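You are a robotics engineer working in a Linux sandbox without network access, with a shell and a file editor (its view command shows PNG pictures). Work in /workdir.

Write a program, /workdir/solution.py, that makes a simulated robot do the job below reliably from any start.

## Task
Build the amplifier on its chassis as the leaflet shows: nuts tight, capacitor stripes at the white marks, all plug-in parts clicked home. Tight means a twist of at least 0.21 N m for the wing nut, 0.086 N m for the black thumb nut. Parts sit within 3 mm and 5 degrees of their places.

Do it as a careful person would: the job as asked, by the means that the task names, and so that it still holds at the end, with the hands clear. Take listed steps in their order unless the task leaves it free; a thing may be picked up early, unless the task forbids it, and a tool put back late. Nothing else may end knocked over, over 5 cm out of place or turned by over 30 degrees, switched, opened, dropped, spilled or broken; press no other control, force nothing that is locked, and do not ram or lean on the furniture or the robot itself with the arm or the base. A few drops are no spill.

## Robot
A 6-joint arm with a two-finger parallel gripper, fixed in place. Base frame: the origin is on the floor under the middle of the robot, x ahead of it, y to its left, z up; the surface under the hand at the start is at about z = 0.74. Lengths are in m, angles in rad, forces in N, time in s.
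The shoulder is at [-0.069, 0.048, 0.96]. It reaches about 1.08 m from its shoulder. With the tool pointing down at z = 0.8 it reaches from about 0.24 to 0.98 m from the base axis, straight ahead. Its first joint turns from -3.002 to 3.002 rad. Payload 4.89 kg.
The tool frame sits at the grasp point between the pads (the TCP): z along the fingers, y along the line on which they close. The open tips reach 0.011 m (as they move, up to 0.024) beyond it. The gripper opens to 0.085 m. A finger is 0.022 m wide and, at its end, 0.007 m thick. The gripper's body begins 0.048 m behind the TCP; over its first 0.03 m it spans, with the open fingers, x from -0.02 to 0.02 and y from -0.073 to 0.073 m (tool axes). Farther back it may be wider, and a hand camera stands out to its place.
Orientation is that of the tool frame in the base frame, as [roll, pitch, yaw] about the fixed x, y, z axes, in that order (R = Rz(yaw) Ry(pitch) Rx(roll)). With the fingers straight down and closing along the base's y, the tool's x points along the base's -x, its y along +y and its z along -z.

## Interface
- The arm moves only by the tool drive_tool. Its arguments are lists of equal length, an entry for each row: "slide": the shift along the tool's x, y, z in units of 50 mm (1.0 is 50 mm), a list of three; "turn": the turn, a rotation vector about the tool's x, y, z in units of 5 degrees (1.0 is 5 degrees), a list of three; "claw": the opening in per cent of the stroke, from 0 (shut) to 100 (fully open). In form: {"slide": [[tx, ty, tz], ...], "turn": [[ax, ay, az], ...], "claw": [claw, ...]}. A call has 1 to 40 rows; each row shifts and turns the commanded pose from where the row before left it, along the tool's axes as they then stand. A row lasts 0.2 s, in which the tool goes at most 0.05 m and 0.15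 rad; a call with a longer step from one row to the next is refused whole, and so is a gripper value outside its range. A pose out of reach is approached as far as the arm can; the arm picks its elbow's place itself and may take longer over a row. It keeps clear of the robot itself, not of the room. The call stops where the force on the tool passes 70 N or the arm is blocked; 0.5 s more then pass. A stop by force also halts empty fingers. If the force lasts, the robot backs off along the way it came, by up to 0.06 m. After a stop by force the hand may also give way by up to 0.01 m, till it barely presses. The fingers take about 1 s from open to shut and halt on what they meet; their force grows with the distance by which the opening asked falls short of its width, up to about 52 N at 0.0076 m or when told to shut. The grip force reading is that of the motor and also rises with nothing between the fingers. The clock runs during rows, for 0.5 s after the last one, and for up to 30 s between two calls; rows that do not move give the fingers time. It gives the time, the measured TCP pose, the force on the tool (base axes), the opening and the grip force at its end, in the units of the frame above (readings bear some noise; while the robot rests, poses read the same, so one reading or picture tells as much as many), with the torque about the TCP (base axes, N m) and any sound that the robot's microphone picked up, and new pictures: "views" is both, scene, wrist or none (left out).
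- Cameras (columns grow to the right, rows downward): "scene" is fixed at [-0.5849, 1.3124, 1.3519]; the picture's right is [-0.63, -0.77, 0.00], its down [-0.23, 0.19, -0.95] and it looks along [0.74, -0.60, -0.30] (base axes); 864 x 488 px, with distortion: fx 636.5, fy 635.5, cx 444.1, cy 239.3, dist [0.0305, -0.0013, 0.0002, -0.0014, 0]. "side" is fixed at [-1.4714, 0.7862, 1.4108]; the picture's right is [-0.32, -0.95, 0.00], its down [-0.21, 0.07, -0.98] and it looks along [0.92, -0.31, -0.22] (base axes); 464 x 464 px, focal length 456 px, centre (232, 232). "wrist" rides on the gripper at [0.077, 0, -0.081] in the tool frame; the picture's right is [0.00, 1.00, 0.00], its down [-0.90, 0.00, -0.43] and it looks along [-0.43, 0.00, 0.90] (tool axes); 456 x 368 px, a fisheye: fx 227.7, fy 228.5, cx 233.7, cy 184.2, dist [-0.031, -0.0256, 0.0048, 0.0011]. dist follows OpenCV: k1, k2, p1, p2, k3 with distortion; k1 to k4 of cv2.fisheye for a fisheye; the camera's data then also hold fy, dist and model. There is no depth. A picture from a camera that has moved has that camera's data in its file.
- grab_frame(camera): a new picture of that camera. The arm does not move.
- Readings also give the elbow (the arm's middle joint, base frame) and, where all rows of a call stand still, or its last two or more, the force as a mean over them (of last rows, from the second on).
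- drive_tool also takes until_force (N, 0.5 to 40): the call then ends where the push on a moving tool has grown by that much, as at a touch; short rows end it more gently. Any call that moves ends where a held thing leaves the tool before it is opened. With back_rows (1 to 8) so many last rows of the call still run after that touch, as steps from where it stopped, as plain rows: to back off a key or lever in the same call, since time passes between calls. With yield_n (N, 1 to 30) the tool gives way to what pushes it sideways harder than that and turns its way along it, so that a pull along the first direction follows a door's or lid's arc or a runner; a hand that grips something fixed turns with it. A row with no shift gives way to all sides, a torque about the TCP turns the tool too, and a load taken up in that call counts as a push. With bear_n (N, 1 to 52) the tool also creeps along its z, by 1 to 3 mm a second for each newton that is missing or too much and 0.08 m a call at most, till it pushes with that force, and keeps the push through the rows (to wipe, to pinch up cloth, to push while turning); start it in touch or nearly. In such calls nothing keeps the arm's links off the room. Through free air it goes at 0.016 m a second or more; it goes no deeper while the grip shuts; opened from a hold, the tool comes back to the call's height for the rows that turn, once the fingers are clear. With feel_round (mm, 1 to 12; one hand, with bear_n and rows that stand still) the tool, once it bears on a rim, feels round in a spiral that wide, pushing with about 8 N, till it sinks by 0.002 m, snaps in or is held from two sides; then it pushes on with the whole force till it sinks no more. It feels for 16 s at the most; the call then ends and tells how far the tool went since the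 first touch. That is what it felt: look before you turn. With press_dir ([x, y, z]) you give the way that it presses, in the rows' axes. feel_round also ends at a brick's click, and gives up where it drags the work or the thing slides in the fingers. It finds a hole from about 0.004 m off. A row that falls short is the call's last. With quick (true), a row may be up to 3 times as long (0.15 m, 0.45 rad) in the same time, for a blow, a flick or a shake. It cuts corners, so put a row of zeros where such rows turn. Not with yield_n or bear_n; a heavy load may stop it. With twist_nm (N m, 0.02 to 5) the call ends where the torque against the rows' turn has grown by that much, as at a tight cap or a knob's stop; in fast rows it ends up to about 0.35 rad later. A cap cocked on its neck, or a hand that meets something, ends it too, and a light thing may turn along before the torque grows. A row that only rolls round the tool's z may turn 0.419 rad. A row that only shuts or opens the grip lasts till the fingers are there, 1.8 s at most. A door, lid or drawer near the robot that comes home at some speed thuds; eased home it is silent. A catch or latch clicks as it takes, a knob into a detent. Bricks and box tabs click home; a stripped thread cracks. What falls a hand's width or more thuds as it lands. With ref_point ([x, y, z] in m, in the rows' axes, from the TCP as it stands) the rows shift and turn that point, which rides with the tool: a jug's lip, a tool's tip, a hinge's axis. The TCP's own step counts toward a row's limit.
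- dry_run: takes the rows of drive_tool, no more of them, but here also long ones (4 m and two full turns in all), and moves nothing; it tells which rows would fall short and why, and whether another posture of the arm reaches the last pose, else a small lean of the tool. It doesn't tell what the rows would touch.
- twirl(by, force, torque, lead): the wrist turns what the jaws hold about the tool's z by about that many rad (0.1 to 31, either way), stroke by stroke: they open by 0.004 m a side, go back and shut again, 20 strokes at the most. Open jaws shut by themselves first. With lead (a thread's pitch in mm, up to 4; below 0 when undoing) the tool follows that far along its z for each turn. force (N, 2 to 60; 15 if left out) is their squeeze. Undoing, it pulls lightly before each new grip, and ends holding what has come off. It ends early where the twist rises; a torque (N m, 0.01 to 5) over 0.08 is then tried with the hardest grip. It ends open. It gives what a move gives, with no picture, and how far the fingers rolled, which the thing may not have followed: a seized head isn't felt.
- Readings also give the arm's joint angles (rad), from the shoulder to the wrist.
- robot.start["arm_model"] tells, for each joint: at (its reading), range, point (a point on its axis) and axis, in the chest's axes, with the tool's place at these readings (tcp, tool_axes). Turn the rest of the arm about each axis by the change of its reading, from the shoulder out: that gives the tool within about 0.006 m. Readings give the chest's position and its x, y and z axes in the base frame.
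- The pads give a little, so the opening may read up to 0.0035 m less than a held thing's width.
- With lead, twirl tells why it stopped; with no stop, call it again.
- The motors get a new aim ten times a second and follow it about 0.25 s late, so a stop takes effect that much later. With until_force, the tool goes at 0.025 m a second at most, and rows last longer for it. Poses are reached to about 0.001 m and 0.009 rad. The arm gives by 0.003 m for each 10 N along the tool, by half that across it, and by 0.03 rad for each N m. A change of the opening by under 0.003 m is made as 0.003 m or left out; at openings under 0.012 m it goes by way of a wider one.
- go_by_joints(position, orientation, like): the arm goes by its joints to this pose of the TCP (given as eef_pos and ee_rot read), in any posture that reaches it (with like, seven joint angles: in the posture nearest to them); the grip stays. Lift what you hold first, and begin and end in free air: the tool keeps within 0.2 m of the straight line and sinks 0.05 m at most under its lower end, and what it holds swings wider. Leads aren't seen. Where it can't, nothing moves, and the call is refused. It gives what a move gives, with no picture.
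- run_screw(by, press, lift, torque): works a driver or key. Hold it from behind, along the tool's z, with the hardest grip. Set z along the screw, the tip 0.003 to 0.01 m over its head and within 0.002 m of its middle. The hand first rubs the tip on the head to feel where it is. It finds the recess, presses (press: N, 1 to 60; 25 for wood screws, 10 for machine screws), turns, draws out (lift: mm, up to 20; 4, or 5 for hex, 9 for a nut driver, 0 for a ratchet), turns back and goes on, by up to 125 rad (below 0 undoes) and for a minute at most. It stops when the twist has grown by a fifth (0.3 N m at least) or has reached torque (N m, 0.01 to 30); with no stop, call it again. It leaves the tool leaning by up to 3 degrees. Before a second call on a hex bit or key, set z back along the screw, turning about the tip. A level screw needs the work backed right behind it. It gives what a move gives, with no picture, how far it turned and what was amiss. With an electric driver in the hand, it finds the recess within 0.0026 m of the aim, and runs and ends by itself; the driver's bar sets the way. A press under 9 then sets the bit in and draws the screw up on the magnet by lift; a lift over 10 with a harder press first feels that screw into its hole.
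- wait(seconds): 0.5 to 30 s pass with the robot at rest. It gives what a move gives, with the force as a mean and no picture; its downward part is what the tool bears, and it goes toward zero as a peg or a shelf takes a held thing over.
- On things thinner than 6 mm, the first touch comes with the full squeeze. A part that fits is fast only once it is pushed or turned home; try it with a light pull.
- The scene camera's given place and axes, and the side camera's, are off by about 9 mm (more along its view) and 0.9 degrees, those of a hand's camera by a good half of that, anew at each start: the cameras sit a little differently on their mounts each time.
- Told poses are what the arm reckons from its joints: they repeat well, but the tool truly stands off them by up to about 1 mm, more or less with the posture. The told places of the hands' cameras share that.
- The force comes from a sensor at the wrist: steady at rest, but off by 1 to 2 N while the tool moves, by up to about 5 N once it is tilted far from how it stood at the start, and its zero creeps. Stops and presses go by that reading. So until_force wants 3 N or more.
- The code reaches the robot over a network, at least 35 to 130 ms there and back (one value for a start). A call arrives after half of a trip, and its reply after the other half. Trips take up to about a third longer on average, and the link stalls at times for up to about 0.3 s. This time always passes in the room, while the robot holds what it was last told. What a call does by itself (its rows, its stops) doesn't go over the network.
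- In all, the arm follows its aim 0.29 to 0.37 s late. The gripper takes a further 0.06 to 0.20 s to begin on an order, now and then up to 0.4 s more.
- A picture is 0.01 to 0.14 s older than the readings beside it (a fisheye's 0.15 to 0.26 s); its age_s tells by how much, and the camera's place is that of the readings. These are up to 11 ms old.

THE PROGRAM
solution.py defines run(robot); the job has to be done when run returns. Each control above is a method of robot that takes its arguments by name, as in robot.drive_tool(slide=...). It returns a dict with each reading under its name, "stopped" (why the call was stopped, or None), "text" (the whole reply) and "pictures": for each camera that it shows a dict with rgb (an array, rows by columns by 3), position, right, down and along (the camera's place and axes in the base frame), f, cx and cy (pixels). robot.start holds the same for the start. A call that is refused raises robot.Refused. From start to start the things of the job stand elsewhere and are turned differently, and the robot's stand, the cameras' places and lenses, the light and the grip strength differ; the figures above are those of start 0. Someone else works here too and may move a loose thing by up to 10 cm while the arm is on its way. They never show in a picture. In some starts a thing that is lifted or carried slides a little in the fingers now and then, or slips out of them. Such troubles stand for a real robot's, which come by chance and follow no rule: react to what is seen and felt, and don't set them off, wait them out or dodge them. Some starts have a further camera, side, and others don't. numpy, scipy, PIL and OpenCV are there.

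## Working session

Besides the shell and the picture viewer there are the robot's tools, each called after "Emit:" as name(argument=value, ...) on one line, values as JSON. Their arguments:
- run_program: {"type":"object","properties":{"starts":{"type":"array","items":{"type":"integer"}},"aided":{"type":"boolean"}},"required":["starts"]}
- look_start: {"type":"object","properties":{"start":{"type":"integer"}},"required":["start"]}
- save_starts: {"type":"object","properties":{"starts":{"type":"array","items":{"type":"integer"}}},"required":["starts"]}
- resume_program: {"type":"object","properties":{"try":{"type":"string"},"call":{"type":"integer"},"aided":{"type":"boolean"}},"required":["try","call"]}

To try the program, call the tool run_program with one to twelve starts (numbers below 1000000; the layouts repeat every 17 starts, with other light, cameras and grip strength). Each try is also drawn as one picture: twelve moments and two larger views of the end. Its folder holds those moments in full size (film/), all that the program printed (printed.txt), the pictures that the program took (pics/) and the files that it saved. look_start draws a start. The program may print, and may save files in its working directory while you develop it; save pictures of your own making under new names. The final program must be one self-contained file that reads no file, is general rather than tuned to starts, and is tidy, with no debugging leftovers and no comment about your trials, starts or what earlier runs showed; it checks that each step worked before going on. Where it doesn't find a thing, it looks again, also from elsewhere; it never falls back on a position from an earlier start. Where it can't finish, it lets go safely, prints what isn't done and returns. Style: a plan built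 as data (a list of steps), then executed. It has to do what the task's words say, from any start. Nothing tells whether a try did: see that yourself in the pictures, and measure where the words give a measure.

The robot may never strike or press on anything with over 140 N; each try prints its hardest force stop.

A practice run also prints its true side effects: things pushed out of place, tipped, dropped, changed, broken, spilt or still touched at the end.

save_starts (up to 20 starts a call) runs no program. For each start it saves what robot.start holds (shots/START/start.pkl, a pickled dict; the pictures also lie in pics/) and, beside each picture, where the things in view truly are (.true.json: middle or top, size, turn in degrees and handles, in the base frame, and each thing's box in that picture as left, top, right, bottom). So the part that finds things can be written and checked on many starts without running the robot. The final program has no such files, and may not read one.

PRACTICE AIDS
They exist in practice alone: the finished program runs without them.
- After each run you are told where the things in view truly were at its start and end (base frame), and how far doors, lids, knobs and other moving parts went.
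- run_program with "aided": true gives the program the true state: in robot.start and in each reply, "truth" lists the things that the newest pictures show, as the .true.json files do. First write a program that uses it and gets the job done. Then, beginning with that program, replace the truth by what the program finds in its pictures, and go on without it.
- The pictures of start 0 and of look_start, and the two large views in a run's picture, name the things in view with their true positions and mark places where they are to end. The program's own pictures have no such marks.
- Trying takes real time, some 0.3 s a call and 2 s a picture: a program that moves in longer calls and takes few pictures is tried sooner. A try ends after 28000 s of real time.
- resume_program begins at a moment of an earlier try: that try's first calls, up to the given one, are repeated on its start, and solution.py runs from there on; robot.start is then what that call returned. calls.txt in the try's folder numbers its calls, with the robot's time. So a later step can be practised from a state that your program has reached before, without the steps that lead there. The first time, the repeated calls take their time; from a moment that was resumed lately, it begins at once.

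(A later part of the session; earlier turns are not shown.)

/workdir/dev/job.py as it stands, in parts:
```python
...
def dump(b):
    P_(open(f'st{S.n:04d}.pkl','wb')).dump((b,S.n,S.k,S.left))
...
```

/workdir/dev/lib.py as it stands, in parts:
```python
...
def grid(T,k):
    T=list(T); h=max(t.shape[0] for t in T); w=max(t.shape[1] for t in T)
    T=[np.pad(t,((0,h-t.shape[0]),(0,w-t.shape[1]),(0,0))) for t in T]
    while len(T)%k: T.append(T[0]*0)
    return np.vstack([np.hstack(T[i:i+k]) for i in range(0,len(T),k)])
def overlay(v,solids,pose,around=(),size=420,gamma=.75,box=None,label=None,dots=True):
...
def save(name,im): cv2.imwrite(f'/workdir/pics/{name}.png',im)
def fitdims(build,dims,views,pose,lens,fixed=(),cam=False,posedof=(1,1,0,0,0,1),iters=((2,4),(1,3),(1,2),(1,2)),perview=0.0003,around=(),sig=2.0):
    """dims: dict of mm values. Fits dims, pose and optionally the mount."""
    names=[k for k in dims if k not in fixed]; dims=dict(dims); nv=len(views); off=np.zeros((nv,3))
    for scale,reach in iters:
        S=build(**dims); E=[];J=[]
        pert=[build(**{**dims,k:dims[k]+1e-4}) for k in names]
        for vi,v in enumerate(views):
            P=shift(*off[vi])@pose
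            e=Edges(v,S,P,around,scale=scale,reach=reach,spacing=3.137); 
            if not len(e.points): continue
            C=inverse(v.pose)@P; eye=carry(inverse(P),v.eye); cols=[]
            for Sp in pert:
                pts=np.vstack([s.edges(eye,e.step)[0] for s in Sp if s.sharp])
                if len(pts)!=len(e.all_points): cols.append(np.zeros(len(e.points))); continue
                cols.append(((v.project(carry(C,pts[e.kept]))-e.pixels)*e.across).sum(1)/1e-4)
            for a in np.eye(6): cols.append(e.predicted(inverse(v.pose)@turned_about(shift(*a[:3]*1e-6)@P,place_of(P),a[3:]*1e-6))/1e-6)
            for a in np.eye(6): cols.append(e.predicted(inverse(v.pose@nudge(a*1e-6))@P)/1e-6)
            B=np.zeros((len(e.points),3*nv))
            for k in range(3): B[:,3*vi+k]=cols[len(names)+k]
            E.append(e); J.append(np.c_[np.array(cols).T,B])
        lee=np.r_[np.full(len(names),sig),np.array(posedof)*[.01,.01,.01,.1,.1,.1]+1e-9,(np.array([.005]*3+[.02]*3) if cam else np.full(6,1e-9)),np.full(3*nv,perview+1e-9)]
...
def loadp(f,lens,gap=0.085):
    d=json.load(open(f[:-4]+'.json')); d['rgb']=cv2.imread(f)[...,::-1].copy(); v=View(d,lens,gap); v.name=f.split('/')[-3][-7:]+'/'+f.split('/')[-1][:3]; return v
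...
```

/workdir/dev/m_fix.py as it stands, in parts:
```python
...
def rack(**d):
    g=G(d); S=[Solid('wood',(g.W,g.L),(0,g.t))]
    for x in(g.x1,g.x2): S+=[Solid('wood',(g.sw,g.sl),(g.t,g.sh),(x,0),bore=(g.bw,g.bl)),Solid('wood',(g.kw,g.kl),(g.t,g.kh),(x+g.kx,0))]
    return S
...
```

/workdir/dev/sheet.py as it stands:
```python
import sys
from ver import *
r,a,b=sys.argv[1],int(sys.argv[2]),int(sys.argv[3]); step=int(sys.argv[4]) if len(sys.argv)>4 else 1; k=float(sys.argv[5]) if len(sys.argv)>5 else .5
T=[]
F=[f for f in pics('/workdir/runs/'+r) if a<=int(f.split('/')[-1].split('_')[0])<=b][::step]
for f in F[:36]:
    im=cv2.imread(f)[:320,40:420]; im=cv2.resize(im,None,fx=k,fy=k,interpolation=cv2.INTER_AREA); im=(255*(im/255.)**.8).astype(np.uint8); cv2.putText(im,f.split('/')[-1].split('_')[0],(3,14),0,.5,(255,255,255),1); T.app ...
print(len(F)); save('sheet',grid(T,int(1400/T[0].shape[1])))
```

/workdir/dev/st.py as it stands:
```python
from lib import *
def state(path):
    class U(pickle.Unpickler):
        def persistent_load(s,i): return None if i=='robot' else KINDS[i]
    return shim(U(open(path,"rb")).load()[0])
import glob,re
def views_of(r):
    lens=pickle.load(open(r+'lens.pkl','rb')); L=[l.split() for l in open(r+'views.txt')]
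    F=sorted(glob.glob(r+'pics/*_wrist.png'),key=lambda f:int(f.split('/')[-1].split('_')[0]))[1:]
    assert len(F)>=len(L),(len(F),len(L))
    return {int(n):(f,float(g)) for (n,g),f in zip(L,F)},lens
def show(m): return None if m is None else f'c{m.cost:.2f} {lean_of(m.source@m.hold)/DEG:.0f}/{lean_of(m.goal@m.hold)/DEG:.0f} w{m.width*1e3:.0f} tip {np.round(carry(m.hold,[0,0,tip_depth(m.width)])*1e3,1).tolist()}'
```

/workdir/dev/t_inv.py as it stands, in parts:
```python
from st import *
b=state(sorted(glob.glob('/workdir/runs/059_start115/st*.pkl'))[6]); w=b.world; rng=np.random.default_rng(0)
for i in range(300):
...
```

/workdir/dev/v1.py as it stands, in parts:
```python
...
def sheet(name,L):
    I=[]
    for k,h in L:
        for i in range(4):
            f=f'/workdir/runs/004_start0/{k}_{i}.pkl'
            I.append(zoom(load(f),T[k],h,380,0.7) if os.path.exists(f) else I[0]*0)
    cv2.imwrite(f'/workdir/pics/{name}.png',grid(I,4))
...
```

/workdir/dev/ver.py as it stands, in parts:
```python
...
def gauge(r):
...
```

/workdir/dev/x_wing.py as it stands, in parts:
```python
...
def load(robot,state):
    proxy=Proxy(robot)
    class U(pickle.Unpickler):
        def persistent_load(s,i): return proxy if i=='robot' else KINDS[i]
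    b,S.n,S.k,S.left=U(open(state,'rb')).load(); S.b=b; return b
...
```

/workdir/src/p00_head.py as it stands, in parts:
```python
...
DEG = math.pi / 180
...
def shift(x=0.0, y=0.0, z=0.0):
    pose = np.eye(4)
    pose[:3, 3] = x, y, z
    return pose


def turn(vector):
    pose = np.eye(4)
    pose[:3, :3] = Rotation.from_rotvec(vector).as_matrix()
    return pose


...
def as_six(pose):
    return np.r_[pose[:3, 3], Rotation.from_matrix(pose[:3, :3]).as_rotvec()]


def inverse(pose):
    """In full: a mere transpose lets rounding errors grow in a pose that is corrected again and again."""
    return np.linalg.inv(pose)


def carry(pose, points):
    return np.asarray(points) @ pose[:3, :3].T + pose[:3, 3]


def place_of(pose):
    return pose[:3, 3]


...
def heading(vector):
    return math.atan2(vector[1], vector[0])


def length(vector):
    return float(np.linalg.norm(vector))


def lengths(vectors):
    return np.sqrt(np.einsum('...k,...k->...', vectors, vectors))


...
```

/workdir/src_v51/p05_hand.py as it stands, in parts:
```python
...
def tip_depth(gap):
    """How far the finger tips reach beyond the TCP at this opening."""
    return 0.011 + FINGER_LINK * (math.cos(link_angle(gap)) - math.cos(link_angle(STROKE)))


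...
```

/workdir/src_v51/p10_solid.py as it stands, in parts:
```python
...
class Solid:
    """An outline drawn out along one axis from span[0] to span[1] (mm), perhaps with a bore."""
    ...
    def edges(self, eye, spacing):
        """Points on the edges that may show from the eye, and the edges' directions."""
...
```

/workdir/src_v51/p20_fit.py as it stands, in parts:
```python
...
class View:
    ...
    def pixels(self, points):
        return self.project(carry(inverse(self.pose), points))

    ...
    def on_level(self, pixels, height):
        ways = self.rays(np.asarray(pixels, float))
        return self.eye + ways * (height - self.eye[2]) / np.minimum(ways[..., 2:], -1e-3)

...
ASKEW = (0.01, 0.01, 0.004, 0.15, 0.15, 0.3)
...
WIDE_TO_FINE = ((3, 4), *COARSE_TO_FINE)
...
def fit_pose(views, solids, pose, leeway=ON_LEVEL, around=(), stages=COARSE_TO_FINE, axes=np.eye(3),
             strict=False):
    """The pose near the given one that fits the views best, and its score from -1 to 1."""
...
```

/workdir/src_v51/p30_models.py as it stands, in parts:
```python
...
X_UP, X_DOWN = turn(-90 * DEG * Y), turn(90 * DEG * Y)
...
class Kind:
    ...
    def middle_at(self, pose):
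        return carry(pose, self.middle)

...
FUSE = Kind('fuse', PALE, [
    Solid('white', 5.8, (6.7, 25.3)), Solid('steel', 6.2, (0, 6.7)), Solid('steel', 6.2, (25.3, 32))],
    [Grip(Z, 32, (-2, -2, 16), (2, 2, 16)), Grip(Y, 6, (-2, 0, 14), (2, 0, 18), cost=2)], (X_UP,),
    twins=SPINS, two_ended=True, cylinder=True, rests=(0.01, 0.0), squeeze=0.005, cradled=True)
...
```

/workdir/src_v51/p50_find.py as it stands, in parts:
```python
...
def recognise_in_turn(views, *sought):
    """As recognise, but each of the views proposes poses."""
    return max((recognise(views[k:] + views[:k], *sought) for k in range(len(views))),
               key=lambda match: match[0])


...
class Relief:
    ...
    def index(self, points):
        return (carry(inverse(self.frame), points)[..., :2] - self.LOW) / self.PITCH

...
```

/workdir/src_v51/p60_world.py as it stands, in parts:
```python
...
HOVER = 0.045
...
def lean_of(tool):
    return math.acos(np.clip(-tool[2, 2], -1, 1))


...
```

View /workdir/pics/z124.png

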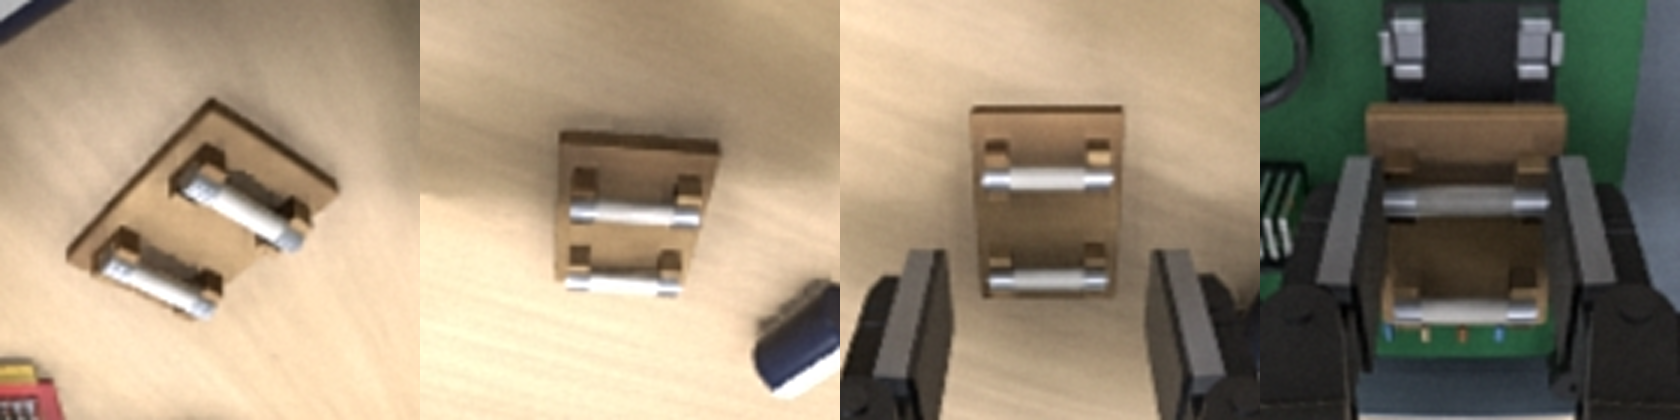

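```bash
cd /workdir/dev; sed -n 175,190p ../src/p30*.py; grep -n "^HOVER\|^HIGH\|^LEAN_LIMIT\|^CAMERA_IN" ../src/*.py; sed -n 90,400p ../src/p60*.py
```

```text
    Solid('wood', (90, 64), (0, 8)),
    *[Solid('wood', (9.6, 48.5), (8, 16), (x, 0), bore=(3, 42)) for x in (-27.5, 17.5)],
    *[Solid('wood', (6, 24), (8, 24), (x, 0)) for x in (-19.7, 25.3)]])
STAND = Kind('stand of pad and disc', 'wood', [
    Solid('wood', (138, 60), (0, 8)), *[Solid('wood', 28, (8, 20), (x, 0)) for x in (-42.5, 42.5)]])
LEAFLET = Kind('leaflet', 'paper', [Solid('paper', [(0, 0), (190, 0), (146, 265)], (-212, 212), axis=0)])
../src/p00_head.py:18:HIGH = 1.06
../src/p05_hand.py:5:CAMERA_IN_TOOL = shift(0.0774, 0.0, -0.0814) @ turn(-25.5 * DEG * Y) @ turn(90 * DEG * Z)
../src/p60_world.py:141:HOVER = 0.045
../src/p60_world.py:142:LEAN_LIMIT = 62 * DEG
                and not thing.doubted and length(thing.middle - point) < thing.kind.radius + within]

    def rivals(self, thing):
        """The loose parts that are supposed to be where a thing on the bench is."""
        return [other for other in self.things if other is not thing and other.kind.grips
                and not other.fitted and not thing.fell and other.overlaps(thing)]

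    def around(self, thing):
        return self.scene(thing.middle, [thing, *self.rivals(thing)])

    def snags_at(self, point):
        return [tool for tool in self.snags if length(place_of(tool) - point) < 0.03]

    def headroom(self, points, radii):
        """The room that is left between each of some balls and the bench with its relief."""
        roof = 0 if self.relief is None else np.choose(
            np.digitize(radii, (0.008, 0.032)), [self.relief.at(r, points) for r in self.roofs])
        return points[..., 2] - radii - self.level - roof

    def room(self, points, radii, without=(), only=None):
        """The room, up to FAR, that is left round each of some balls."""
        flat, radii = points.reshape(-1, 3), np.broadcast_to(radii, points.shape[:-1]).ravel()
        room = np.full(len(flat), self.FAR)
        if only is None:
            room = np.minimum(room, self.headroom(flat, radii))
        centre = flat.mean(0)
        extent = (lengths(flat - centre) + radii).max() + self.FAR
        for thing in only or self.things:
            if thing in without or length(thing.middle - centre) > thing.kind.radius + extent:
                continue
            near = np.flatnonzero(lengths(flat - thing.middle) < thing.kind.radius + radii + self.FAR)
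            local = carry(inverse(thing.pose), flat[near])
            for solid in thing.kind.solids:
                close = lengths(local - solid.middle) < solid.radius + radii[near] + room[near]
                if close.any():
                    some = near[close]
                    room[some] = np.minimum(room[some], solid.distance(local[close]) - radii[some])
        return room.reshape(points.shape[:-1])

    def free_distance(self, without):
        """For each cell of the relief, how far the nearest thing or edge of the bench is."""
        free = np.uint8(self.relief.bench & (self.relief.heights == 0))
        for thing in self.things:
            if thing not in without:
                corners = self.relief.index(carry(thing.pose, thing.kind.corners))
                cv2.fillConvexPoly(free, cv2.convexHull(np.int32(np.rint(corners))), 0)
        return cv2.distanceTransform(free, cv2.DIST_L2, 5) * self.relief.PITCH


# ---------------------------------------------------------------- planning grips and ways

HOVER = 0.045
LEAN_LIMIT = 62 * DEG


@dataclass
class Move:
    """A way to take a thing to a goal. hold is the tool's pose in the thing's frame."""
    cost: float
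    hold: np.ndarray
    width: float
    opening: float
    source: np.ndarray
    goal: np.ndarray


def lean_of(tool):
    return math.acos(np.clip(-tool[2, 2], -1, 1))


def righted(kind, pose, stance, share=1.0):
    """A pose turned to a stance the shortest way, or by a share of that way."""
    up = max((same[:3, :3] @ stance[2, :3] for same in kind.same_as(pose)), key=lambda vector: vector[2])
    turned = turn(unit(np.cross(up, Z)) * share * math.acos(np.clip(up[2], -1, 1))) @ pose
    return kind.resting(turned, kind.middle_at(pose), kind.lowest(pose))


def grip_frames(kind, pose):
    """Each grip of a kind with each way to turn the finger tips, which stand at the grip's middle."""
    rolls = kind.cylinder and abs(pose[2, 2]) < 0.9
    for grip in kind.grips:
        level = heading(pose[2, :2]) + 90 * DEG * grip.axis[0] if rolls else 0
        spins = range(SPINS // kind.twins if kind.cylinder else 1)
        other, steps = X if grip.axis[2] else Z, range(1 if grip.axis[2] and kind.cylinder else 24)
        for spin, sign, step in itertools.product(spins, (1, -1), steps):
            frame = np.eye(4)
            frame[:3, :3] = np.array([np.cross(other, sign * grip.axis), sign * grip.axis, -other]).T
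            spun = turn((level + spin * math.tau / SPINS) * Z)
            frame = spun @ shift(*grip.patch.mean(0)) @ frame @ turn(step * 15 * DEG * Y)
            yield grip, frame, carry(inverse(frame) @ spun, grip.patch)


def seatings(patch, least):
    """Where the tips may stand from a grip's middle, and how well the pads cover its faces there."""
    deepest = min(patch[:, 2].max() / MM + 5, 34 + patch[:, 2].min() / MM)
    places = np.array([(x, 0, z) for x in (0, -2, 2, -4, 4, -6, 6, -8, 8)
                       for z in np.arange(deepest, patch[:, 2].min() / MM + 2.5, -1.0)]) * MM
    away = patch - places[:, None]
    cover = np.clip(np.minimum(0.011 - np.abs(away[..., 0]), -away[..., 2]) / 0.002, 0, 1).mean(1)
    worth = 1 - 0.75 * (1 - cover) / (1 - least) - 25 * np.abs(places[:, 0])
    return places[cover > least], worth[cover > least]


class Planner:
    def __init__(self, world, kinematics):
        self.world, self.kinematics = world, kinematics

    def body_balls(self, angles, extra=()):
        """Balls round the wrist, the forearm and the hand's body, and more in the tool's frame."""
        (elbow, end, root, centre), tool = self.kinematics.chain(angles)
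        balls = np.vstack([HAND_BALLS, *extra])
        return np.vstack([np.c_[carry(tool, balls[:, :3]), balls[:, 3]], [*centre, 0.068], [*root, 0.068],
                          *[[*(end + (elbow - end) * k / 4), 0.066] for k in range(3)]])

    def body_room(self, postures, extra=(), without=()):
        balls = np.array([self.body_balls(angles, extra) for angles in postures])
        return self.world.room(balls[..., :3], balls[..., 3], without).min(1)

    def view_posture(self, tool):
        """The joint angles for looking from a pose with open fingers; None where there is no room."""
        angles = self.kinematics.joints(tool, 0.1)
        if angles is None or angles[2] < 0.3 or abs(math.sin(angles[4])) < 0.35:
            return None
        return angles if self.body_room([angles], [finger_balls(STROKE)])[0] > 0.009 else None

    def posture_cost(self, tool, without=()):
        """How awkward it is for the arm to come down to this pose; None where it cannot."""
        angles = self.kinematics.joints(tool, 0.12)
        if angles is None or self.kinematics.joints(shift(0, 0, HOVER + 0.02) @ tool) is None:
            return None
        room = self.body_room([angles], without=without)[0]
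        if room < 0 or abs(math.sin(angles[4])) < 0.35:
            return None
        failed = sum(np.abs(np.diag(inverse(snag) @ tool)).min() > 0.9
                     for snag in self.world.snags_at(place_of(tool)))
        return (0.3 * max(0, 1 - room / 0.015) + 0.3 * max(0, 0.6 - angles[2])
                + 0.01 * angles[5] ** 2 + 0.15 * lean_of(tool) ** 2 + 0.8 * failed)

    def seating_costs(self, thing, pose, tips, grip, places):
        """The cost of each place of the tips about a pose of the tips; inf where they do not fit."""
        tool = tips @ shift(0, 0, -tip_depth(grip.width))
        skin = np.vstack([finger_points(grip.opening), finger_points(grip.width + 0.0025)])
        lowest = (carry(tool, skin[:, :3])[:, 2] - skin[:, 3]).min() + places @ tool[2, :3]
        floor = thing.kind.lowest(pose) + MM if thing.kind.cradled else self.world.level - grip.dip
        fit, costs = np.flatnonzero(lowest > floor), np.full(len(places), np.inf)
        cost = self.posture_cost(tool, [thing]) if len(fit) else None
        if cost is not None:
            points = carry(tool, skin[None, :, :3] + places[fit, None])
            own = self.world.room(points, skin[:, 3], only=[Thing(thing.kind, pose)]).min(1)
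            points += grip.dip * Z
            ground = self.world.headroom(points, skin[:, 3]).min(1)
            room = self.world.room(points, skin[:, 3], [thing], only=self.world.things).min(1)
            cost += np.array([0.1, 0.5]) @ np.maximum(0, 1 - np.array([ground, room]) / 0.002)
            costs[fit] = np.where(np.min([ground, room, own], 0) > 0, cost, np.inf)
        return costs

    def moves(self, thing, goals, lean=LEAN_LIMIT, sight=-math.pi / 2):
        """Ways to take a thing to any of some poses, best first. There, the tool leans by so much at
        most, and the camera looks down on the fingers at the angle of sight at least."""
        kind, found, known = thing.kind, [], {}

        def suitable(poses, spread, most_lean, least_sight):
            """The poses in which the frame keeps to both limits and its fingers stand about level."""
            ups = poses[:, 2, :3] @ frame[:3, :3]
            slopes, sights = np.abs(ups[:, 1]), ups @ unit(place_of(CAMERA_IN_TOOL))
            good = (slopes < 0.4) & (-ups[:, 2] >= math.cos(most_lean)) & (sights >= math.sin(least_sight))
            return poses[good & (slopes <= slopes[good].min(initial=1) + spread)]

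        def costs_at(pose):
            tips = pose @ frame
            key = (grip, places.tobytes(), *np.round(tips[:3].ravel(), 4))
            if key not in known:
                known[key] = self.seating_costs(thing, pose, tips, grip, places)
            return known[key] + 3 * abs(tips[2, 1])

        sources = np.array(kind.same_as(thing.pose))
        goals = np.array([same for goal in goals for same in kind.same_as(goal)]).reshape(-1, 4, 4)
        for grip, frame, patch in grip_frames(kind, thing.pose):
            starts, ends = suitable(sources, 1, LEAN_LIMIT, -math.pi / 2), suitable(goals, 0.1, lean, sight)
            if not len(starts) or not len(ends):
                continue
            places, worth = seatings(patch, grip.least)
            start_costs = np.array([costs_at(start) for start in starts])
            for goal in ends if np.isfinite(start_costs).any() else ():
                total = grip.cost + costs_at(goal) + start_costs.min(0) - worth
                best = total.argmin()
                if np.isfinite(total[best]):
                    hold = frame @ shift(*places[best] - tip_depth(grip.width) * Z)
                    found.append(Move(total[best], hold, grip.width, grip.opening,
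                                      starts[start_costs[:, best].argmin()], goal))
        return sorted(found, key=lambda move: move.cost)

    def spots(self, thing, towards, count=4):
        """Roomy places on the bench, well within reach, to put a thing down on its way."""
        relief, free = self.world.relief, self.world.free_distance([thing])
        cells = relief.cells[..., :2]
        out = lengths(cells - self.kinematics.base[:2])
        way = lengths(cells - thing.middle[:2]) + lengths(cells - towards[:2])
        awkward = np.maximum(0, np.abs(out - 0.6) - 0.14)
        worth = np.minimum(free, thing.kind.radius + 0.06) - 0.06 * way - awkward
        for _ in range(count):
            spot = cells.reshape(-1, 2)[worth.argmax()]
            worth[lengths(cells - spot) < 0.09] = -1
            yield spot, free

    def resting_places(self, thing, stance, spot, free):
        """Poses of a thing in a stance on a spot that leave room round it."""
        kind = thing.kind
        low, high = kind.corners.min(0), kind.corners.max(0)
        box = np.stack(np.meshgrid(*np.linspace(low, high, 9).T), -1).reshape(-1, 3)
        poses = [kind.resting(orientation, spot, self.world.level)
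                 for tilt in (kind.tilts if stance is UPRIGHT else [0])
                 for orientation in orientations(kind, [stance @ turn(tilt * DEG * X)], 30)]
        return [pose for pose in poses if self.world.relief.at(free, carry(pose, box)).min() > 0.012]

    def route(self, thing, goal, lean, stops):
        """The first move of a way to a goal on which a thing is put down so many times; or None.

        At its last stop it stands upright, if it is of a kind that can, and tilts little if it can.
        """
        if not stops:
            return next(iter(self.moves(thing, [goal], lean, 10 * DEG)), None)
        upright = [stance for stance in thing.kind.stances if stance is UPRIGHT]
        others = [stance for stance in thing.kind.stances + thing.kind.tumbles if stance is not UPRIGHT]
        source = thing.pose
        for stance in (upright or others) if stops == 1 else others:
            for spot, free in self.spots(thing, place_of(goal), 4 // stops):
                moves, tried = self.moves(thing, self.resting_places(thing, stance, spot, free)), []
                for move in sorted(moves, key=lambda move: move.cost + (0.8 < move.goal[2, 2] < 0.93)):
                    settled = righted(thing.kind, move.goal, stance)
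                    new = all(length(settled[:3, 2] - axis) > 0.01 for axis in tried)
                    if new and len(tried) < 12 // stops ** 2:
                        tried.append(settled[:3, 2])
                        thing.pose = settled
                        onward = self.route(thing, goal, lean, stops - 1)
                        thing.pose = source
                        if onward:
                            return move
        return None

    def way_out(self, thing):
        """A move that turns a thing as far as may be to how it is laid out, to settle; or None."""
        spot, free = next(self.spots(thing, thing.middle))
        for share, height in itertools.product((1, 5 / 6, 2 / 3, 1 / 2, 1 / 3, 0), (0, 0.005)):
            stance = righted(thing.kind, thing.pose, thing.kind.stances[0], share)
            goals = [shift(0, 0, height) @ pose for pose in self.resting_places(thing, stance, spot, free)]
            for move in self.moves(thing, goals):
                return move
        return None

    def rolls_over(self, tips, gap, thing):
        """The tool straight down with its tips at a point, rolls from there, and the room at each."""
        tool = pointing_down(tips + tip_depth(gap) * Z, heading(tips - self.kinematics.base))
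        tool = tool @ turn(-self.kinematics.joints(tool, -1)[5] * Z)
        rolls, skin = np.arange(-160, 161, 2.5) * DEG, finger_points(gap)
        poses = [tool @ turn(roll * Z) for roll in rolls]
        room = self.world.room(np.array([carry(pose, skin[:, :3]) for pose in poses]), skin[:, 3], [thing])
        barred = [self.posture_cost(pose, [thing]) is None for pose in poses]
        return tool, rolls, np.where(barred, -1, room.min(1))

    def lifts(self, pose, angles, height):
        """Postures over a pose: swung up from the shoulder, straight up, and up towards the robot."""
        inward = np.r_[unit(self.kinematics.base[:2] - pose[:2, 3]), 0]
        places = [max(0, height) * (Z + slant * inward) for slant in (0, 0.6)]
        postures = [self.kinematics.joints(shift(*place) @ pose, -0.02) for place in places]
        return [self.kinematics.raised(angles, height)] + [other for other in postures if other is not None]

    def way(self, start, goal, extra, without=()):
        """Legs of tool poses from one pose in the air to another, as low as is free; or None."""
        def free(first, last):
            return self.body_room(self.kinematics.between(first, last, 4), extra, without).min() >= least

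        ends = [self.kinematics.joints(pose, -0.02) for pose in (start, goal)]
        if ends[0] is None or ends[1] is None:
            return None
        least = min(0.008, *self.body_room(ends, extra, without) - 0.001)
        lower, higher = sorted((start[2, 3], goal[2, 3]))
        for level in [lower, *(higher + np.arange(0, 0.4, 0.025))]:
            lifted = [next((up for up in self.lifts(pose, end, level - pose[2, 3]) if free(end, up)), None)
                      for pose, end in zip((start, goal), ends)]
            if lifted[0] is not None and lifted[1] is not None and free(*lifted):
                corners = [ends[0], *lifted, ends[1]]
                return [[self.kinematics.chain(q)[1] for q in self.kinematics.between(a, b)]
                        for a, b in zip(corners, corners[1:]) if length(a - b) > 1e-6]
        return None
```

```bash
cd /workdir/dev; cat > t_124.py <<'E'
from ver import *
r='/workdir/runs/060_start124'
lens,C,F=gauge(r); print(as_six(lens.error),C[2,3])
V=[loadp(r+f'/pics/{n}_wrist.png',lens) for n in (840,842,844)]+[loadp(r+'/pics/846_wrist.png',lens,.039)]
t=V[-1].tool; print('hover tcp',place_of(t),'lean',lean_of(t)/DEG,'tip over bench',t[2,3]-HOVER-tip_depth(.032)-C[2,3])
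p=V[-1].on_level([233,229],C[2,3]+.013); print(p)
T=[]
for rest in (.01,0):
    for vs in (V[:1],V[:3]):
        lk,P=recognise_in_turn(vs,FUSE,p,C[2,3]+rest,.008,[],[X_UP]); P,fit=fit_pose(vs,FUSE.solids,P); print(rest,len(vs),round(lk,2),round(fit,2),FUSE.middle_at(P))
    A,b=fit_pose(vs,FUSE.solids,P,ASKEW,(),WIDE_TO_FINE); print('  askew',round(b,2),FUSE.middle_at(A),A[2,:3])
    T+=[overlay(v,FUSE.solids,P,size=300) for v in V]
save('z124',grid(T,4))
E
python t_124.py
```

```text
[ 0.0006 -0.0039 -0.0062 -0.01    0.0034  0.0051] 0.7404260040969439
hover tcp [0.8787 0.0501 0.8203] lean 0.21591462476411233 tip over bench 0.011234091626768583
[0.8902 0.0808 0.7534]
0.01 1 0.57 0.26 [0.8902 0.0797 0.7535]
0.01 3 0.56 0.16 [0.8903 0.0798 0.7535]
  askew 0.17 [0.8903 0.0798 0.7534] [ 1.      0.     -0.0039]
0 1 0.58 0.21 [0.8945 0.0828 0.7435]
0 3 0.27 -0.53 [0.8951 0.0828 0.7435]
  askew -0.27 [0.8925 0.0812 0.7487] [0.9907 0.001  0.1362]
```

```bash
cd /workdir/dev; grep -n -A7 "== back fuse" ../runs/059_start115/log.txt ../runs/059_start23/log.txt | grep "hover\|take" | cut -c1-170; grep -h -A4 "== .* fuse clock" ../runs/0[45]*/log.txt | grep hover | sed 's/.*gap //; s/ F.*//' | sort | uniq -c | tr '\n' ';'; cat > t_rack.py <<'E'
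from ver import *
T=[];VV={}
for r in ('059_start115','059_start23'):
    r='/workdir/runs/'+r+'/'; L=open(r+'log.txt').read().split('\n'); i=[k for k,l in enumerate(L) if '== front fuse' in l][0]; n=int(L[i+1].split()[0])
    W,lens=views_of(r); ns=sorted(W); k=ns.index(n)
    b=state(sorted(f for f in glob.glob(r+'st*.pkl') if int(f[-8:-4])<n)[-1]); t=[t for t in b.world.things if t.kind is FUSE and not t.fitted][0]
    V=[loadp(W[m][0],lens,W[m][1]) for m in ns[k-2:k+2]]
    P,f=fit_pose(V,FUSE.solids,t.pose); VV[r]=(V,P,b.world.level)
    for v in V:
        c=v.pixels(FUSE.middle_at(P)); T.append(overlay(v,FUSE.solids,P,size=380,box=(c,60),dots=False))
save('z124',grid(T,4)); pickle.dump(VV,open('/tmp/rack.pkl','wb'))
E
python t_rack.py
```

```text
../runs/059_start115/log.txt-79-785  take cost -0.43 lean 0/0 w32 tip [-1.0, 0.0, 16.0]
../runs/059_start115/log.txt-80-794    hover [0.1, -0.0, -0.0] 0.30 last 0.38 gap 0.032 F [0.9, 0.2, -0.4]
../runs/059_start23/log.txt-85-812  take cost -0.43 lean 0/0 w32 tip [-1.0, -0.0, 16.0]
../runs/059_start23/log.txt-86-821    hover [-0.0, -0.1, -0.0] 0.29 last 0.41 gap 0.0319 F [0.6, -0.7, -1.0]
      7 0.0056;      1 0.0059;      1 0.006;     15 0.0318;     18 0.0319;     46 0.032;      5 0.0321;
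```

View /workdir/pics/z124.png

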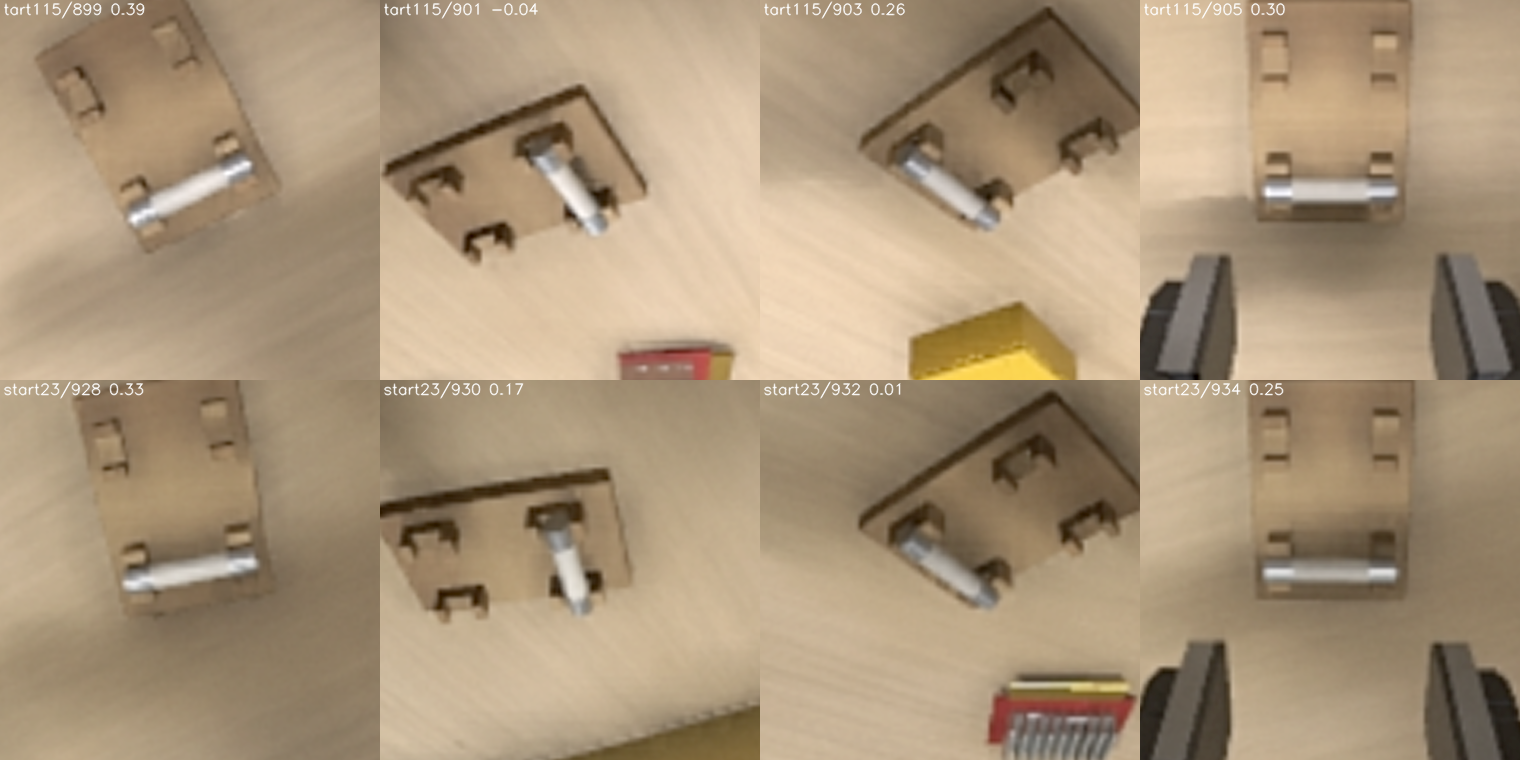

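```bash
cd /workdir/dev; cat > t_rack2.py <<'E'
from ver import *
VV=pickle.load(open('/tmp/rack.pkl','rb')); T=[]
def build(W,L,h,sx,sw,base,top,cy,cw,fy):
    return [Solid('wood',(W,L),(0,h))]+[Solid('wood',(sw,2*cy-cw),(h,base),(x*sx,y*fy)) for x in (-1,1) for y in (-1,1)]+[Solid('wood',(sw,cw),(h,top),(x*sx,y*fy+s*cy)) for x in (-1,1) for y in (-1,1) for s in (-1,1)]
for r,(V,P,level) in VV.items():
    ax=P[:3,2]; best=[]
    d=dict(W=40,L=56,h=4,sx=13,sw=6,base=10,top=13,cy=5,cw=3,fy=16)
    for sg in (1,-1):
        Q=shift(*FUSE.middle_at(P)[:2],level)@turn(heading(ax)*Z)@shift(0,sg*.016,0)
        best.append(fit_pose(V,build(**d),Q,around=[(FUSE.solids,P)]))
    Q=max(best,key=lambda b:b[1])[0]
    d,Q,off=fitdims(build,d,V,Q,V[0].lens,around=[(FUSE.solids,P)],iters=((1,3),(1,3),(1,2),(1,2),(1,2)))
    print('fuse',carry(inverse(Q),FUSE.middle_at(P))*1e3)
    T+=[overlay(v,build(**d),Q,[(FUSE.solids,P)],size=380) for v in V]
save('z124',grid(T,4))
E
python t_rack2.py; cat ../src/p05*.py
```

```text
# ---------------------------------------------------------------- the gripper's shape

STROKE = 0.085
FINGER_LINK = 0.05715
CAMERA_IN_TOOL = shift(0.0774, 0.0, -0.0814) @ turn(-25.5 * DEG * Y) @ turn(90 * DEG * Z)


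def link_angle(gap):
    return math.asin(gap / 2 / FINGER_LINK - 0.096)


def tip_depth(gap):
    """How far the finger tips reach beyond the TCP at this opening."""
    return 0.011 + FINGER_LINK * (math.cos(link_angle(gap)) - math.cos(link_angle(STROKE)))


def finger_solids(gap):
    tip, half = tip_depth(gap) / MM, gap / 2 / MM
    return [Solid('hand', size, span, (0, side * (half + size[1] / 2)))
            for side in (-1, 1)
            for size, span in (((22, 7.5), (tip - 38, tip)), ((16, 13), (tip - 38, tip - 14)),
                               ((28, 32), (tip - 80, tip - 40)))]


def finger_points(gap):
    """Points on both fingers' skin, and the room that each of them wants."""
    tip, half = tip_depth(gap) / MM, gap / 2 / MM
    points = []
    for back, wide, thick, room, count in (
            (0, 11, 7.5, 0.4, 7), (2, 11, 7.5, 0.4, 3), (4, 11, 7.5, 0.4, 3), (6, 11, 8, 0.4, 3),
            (9, 11, 9, 0.6, 5), (14, 11, 13, 0.8, 5), (22, 11, 13, 1, 3), (30, 11, 14, 1, 3),
            (40, 14, 31, 1, 5), (52, 19, 33, 3, 3), (68, 19, 36, 3, 3)):
        points += [(x * wide, side * (half + y * thick), tip - back, room)
                   for x in np.linspace(-1, 1, count) for side in (-1, 1)
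                   for y in ((0, 0.33, 0.67, 1) if back in (0, 40) else (0, 1))]
    return np.array(points) * MM


# Balls (x, y, z, radius) that hold the gripper's body and the camera, with room to spare.
HAND_BALLS = np.array([(0, y, -68, 25) for y in (-45, -22, 0, 22, 45)]
                      + [(0, 0, z, 44) for z in (-105, -135, -165, -195)]
                      + [(84, 0, -92, 25), (58, 0, -106, 20), (-30, 0, -95, 26)]) * MM


def finger_balls(gap):
    """Balls that hold the fingers on their way through the air."""
    tip, half = tip_depth(gap) / MM, gap / 2 / MM
    return np.array([(0, side * (half + out), tip - back, radius) for side in (-1, 1) for back, out, radius
                     in ((4, 4, 16), (22, 7, 18), (48, 16, 27), (72, 18, 29))]) * MMTraceback (most recent call last):
  File "/workdir/dev/t_rack2.py", line 12, in <module>
    d,Q,off=fitdims(build,d,V,Q,V[0].lens,around=[(FUSE.solids,P)],iters=((1,3),(1,3),(1,2),(1,2),(1,2)))
            ~~~~~~~^^^^^^^^^^^^^^^^^^^^^^^^^^^^^^^^^^^^^^^^^^^^^^^^^^^^^^^^^^^^^^^^^^^^^^^^^^^^^^^^^^^^^^
  File "/workdir/dev/lib.py", line 40, in fitdims
    pts=np.vstack([s.edges(eye,e.step)[0] for s in Sp if s.sharp])
                               ^^^^^^
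AttributeError: 'Edges' object has no attribute 'step'
```

View /workdir/pics/z124.png

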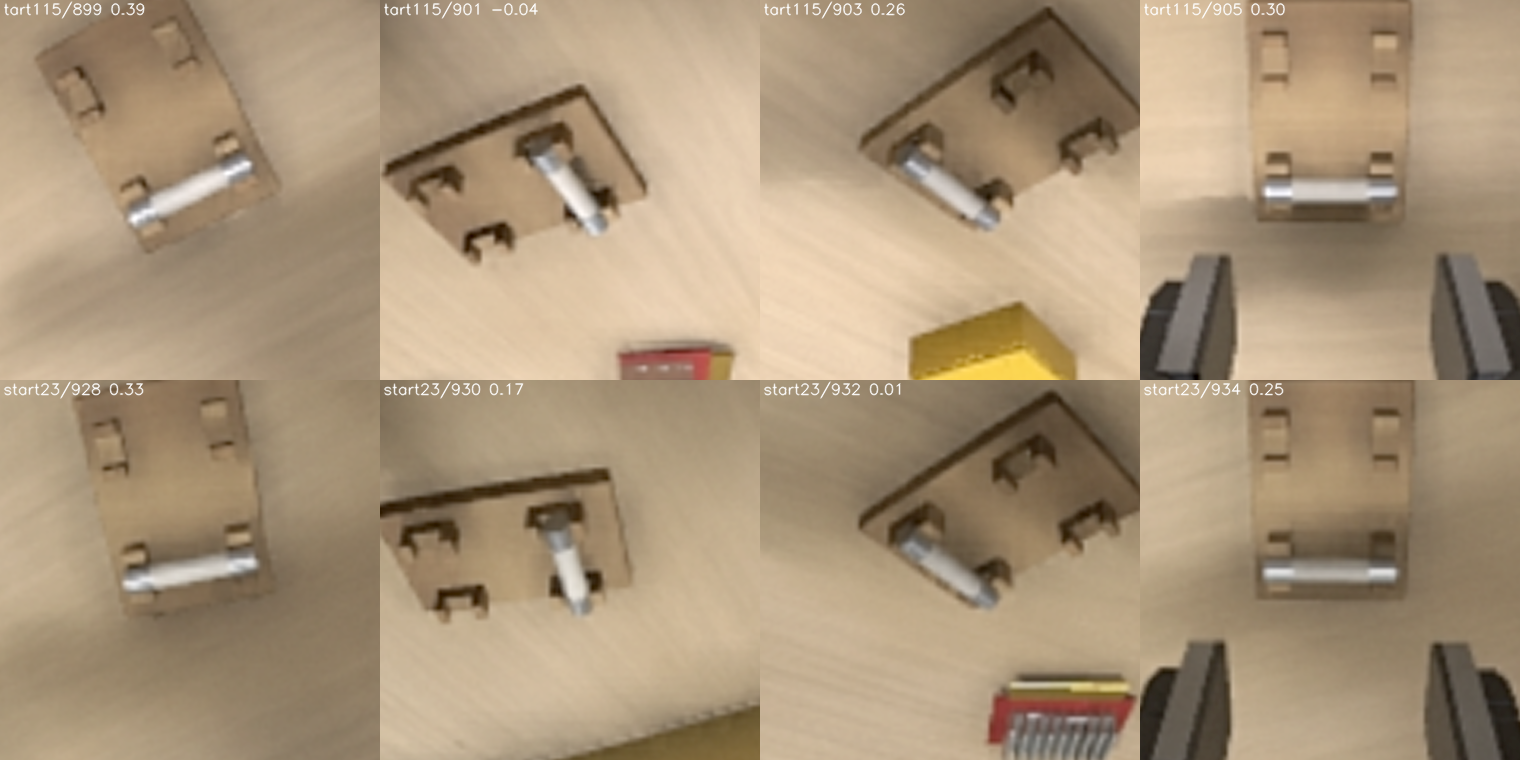

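```bash
cd /workdir/dev; python - <<'E'
s=open('lib.py').read()
s=s.replace("            if not len(e.points): continue\n            C=inverse(v.pose)@P; eye=carry(inverse(P),v.eye); cols=[]\n","            if not len(e.points): continue\n            C=inverse(v.pose)@P; eye=carry(inverse(P),v.eye); cols=[]\n            e.step=3.137*scale*length(place_of(P)-v.eye)/v.focal[0]; e.all_points=np.vstack([s.edges(eye,e.step)[0] for s in S if s.sharp]); e.kept=lengths(e.points[:,None]-e.all_points).argmin(1)\n")
open('lib.py','w').write(s)
E
python t_rack2.py; python - <<'E'
import cv2; im=cv2.imread('/workdir/pics/z124.png'); cv2.imwrite('/workdir/pics/z124.png',cv2.resize(im[:380],None,fx=.9,fy=.9,interpolation=cv2.INTER_AREA))
E
```

```text
rms 0.216 score 0.52 pose [ 0.732   0.2227  0.7404 -0.      0.     -0.8316] mount [-0.0001  0.0041 -0.0153  0.0162  0.0008 -0.002 ] off sd mm [0.1623 0.1885 0.0666]
W=40.29, L=59.88, h=4.85, sx=12.99, sw=5.67, base=8.88(±0.2), top=12.84(±0.2), cy=5.25, cw=2.76, fy=16.06
fuse [-0.0827 16.6332 13.0999]
rms 0.209 score 0.59 pose [ 0.831  -0.0425  0.7401 -0.     -0.     -1.1053] mount [ 0.0008 -0.001  -0.0126 -0.0117  0.0031 -0.007 ] off sd mm [0.0661 0.0701 0.0529]
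W=40.11, L=59.69, h=5.03, sx=12.96, sw=5.77, base=8.92(±0.2), top=12.89(±0.2), cy=5.27, cw=2.75, fy=16.02
fuse [ 0.0666 16.6274 13.1   ]
```

View /workdir/pics/z124.png

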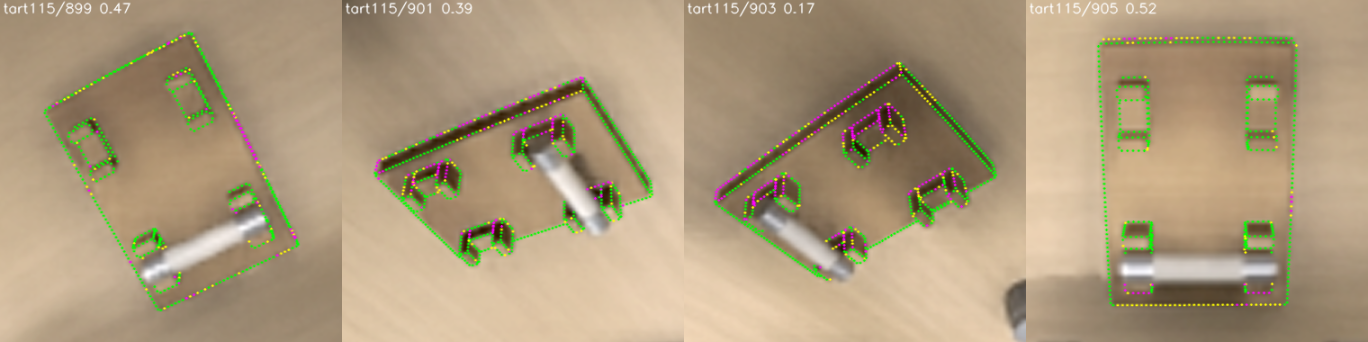

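```bash
cd /workdir/dev; python - <<'E'
from ver import *
r='/workdir/runs/060_start124'
lens,C,F=gauge(r); T=[]
for f in F:
    n=int(f.split('/')[-1].split('_')[0])
    if n>=1151 and (n<1190 or n>1230):
        v=loadp(f,lens); print(n,np.round(carry(inverse(C),place_of(v.tool)),2),round(lean_of(v.tool)/DEG),end='; ')
E
tail -12 ../runs/060_start124/calls.txt | tr '\n' ';'; python sheet.py 060_start124 1153 1245 2 .45;  python - <<'E'
import cv2,glob,numpy as np
a=cv2.imread('/workdir/pics/sheet.png'); F=sorted(glob.glob('/workdir/runs/060_start124/film/*.png')); print(F[-2:])
b=np.hstack([cv2.resize(cv2.imread(f),(a.shape[1]//2,386)) for f in (F[0],F[-1])]); cv2.imwrite('/workdir/pics/sheet.png',np.vstack([a[:,:b.shape[1]],b]))
E
```

```text
1151 [0.52 0.09 0.14] 0; 1153 [-0.16 -0.09  0.08] 0; 1155 [-0.15 -0.07  0.09] 29; 1158 [-0.12 -0.06  0.09] 28; 1161 [-0.05 -0.09  0.08] 0; 1163 [-0.07 -0.07  0.08] 29; 1165 [-0.04 -0.07  0.08] 29; 1167 [-0.16 -0.09  0.08] 0; 1169 [-0.15 -0.07  0.09] 29; 1171 [-0.13 -0.07  0.09] 14; 1173 [-0.13 -0.07  0.08] 0; 1183 [-0.13 -0.05  0.08] 0; 1185 [-0.15 -0.07  0.08] 29; 1188 [-0.12 -0.06  0.08] 29; 1231 [ 0.39 -0.07  0.08] 0; 1233 [ 0.4  -0.09  0.08] 29; 1235 [ 0.38 -0.12  0.08] 29; 1237 [ 0.7  -0.05  0.08] 14; 1239 [ 0.69 -0.03  0.11] 31; 1243 [ 0.73 -0.11  0.1 ] 43; 1245 [ 0.7  -0.01  0.1 ] 30; 1170 2413.0 s drive_tool;1171 2413.1 s grab_frame;1172 2420.5 s drive_tool;1173 2424.2 s drive_tool;1174 2425.9 s drive_tool;1175 2426.0 s grab_frame;1176 2434.0 s drive_tool;1177 2434.1 s grab_frame;1178 2441.0 s drive_tool;1179 2448.3 s drive_tool;1180 2451.8 s drive_tool;1181 2454.3 s drive_tool;20
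['/workdir/runs/060_start124/film/10_2009s.png', '/workdir/runs/060_start124/film/11_2454s.png']
```

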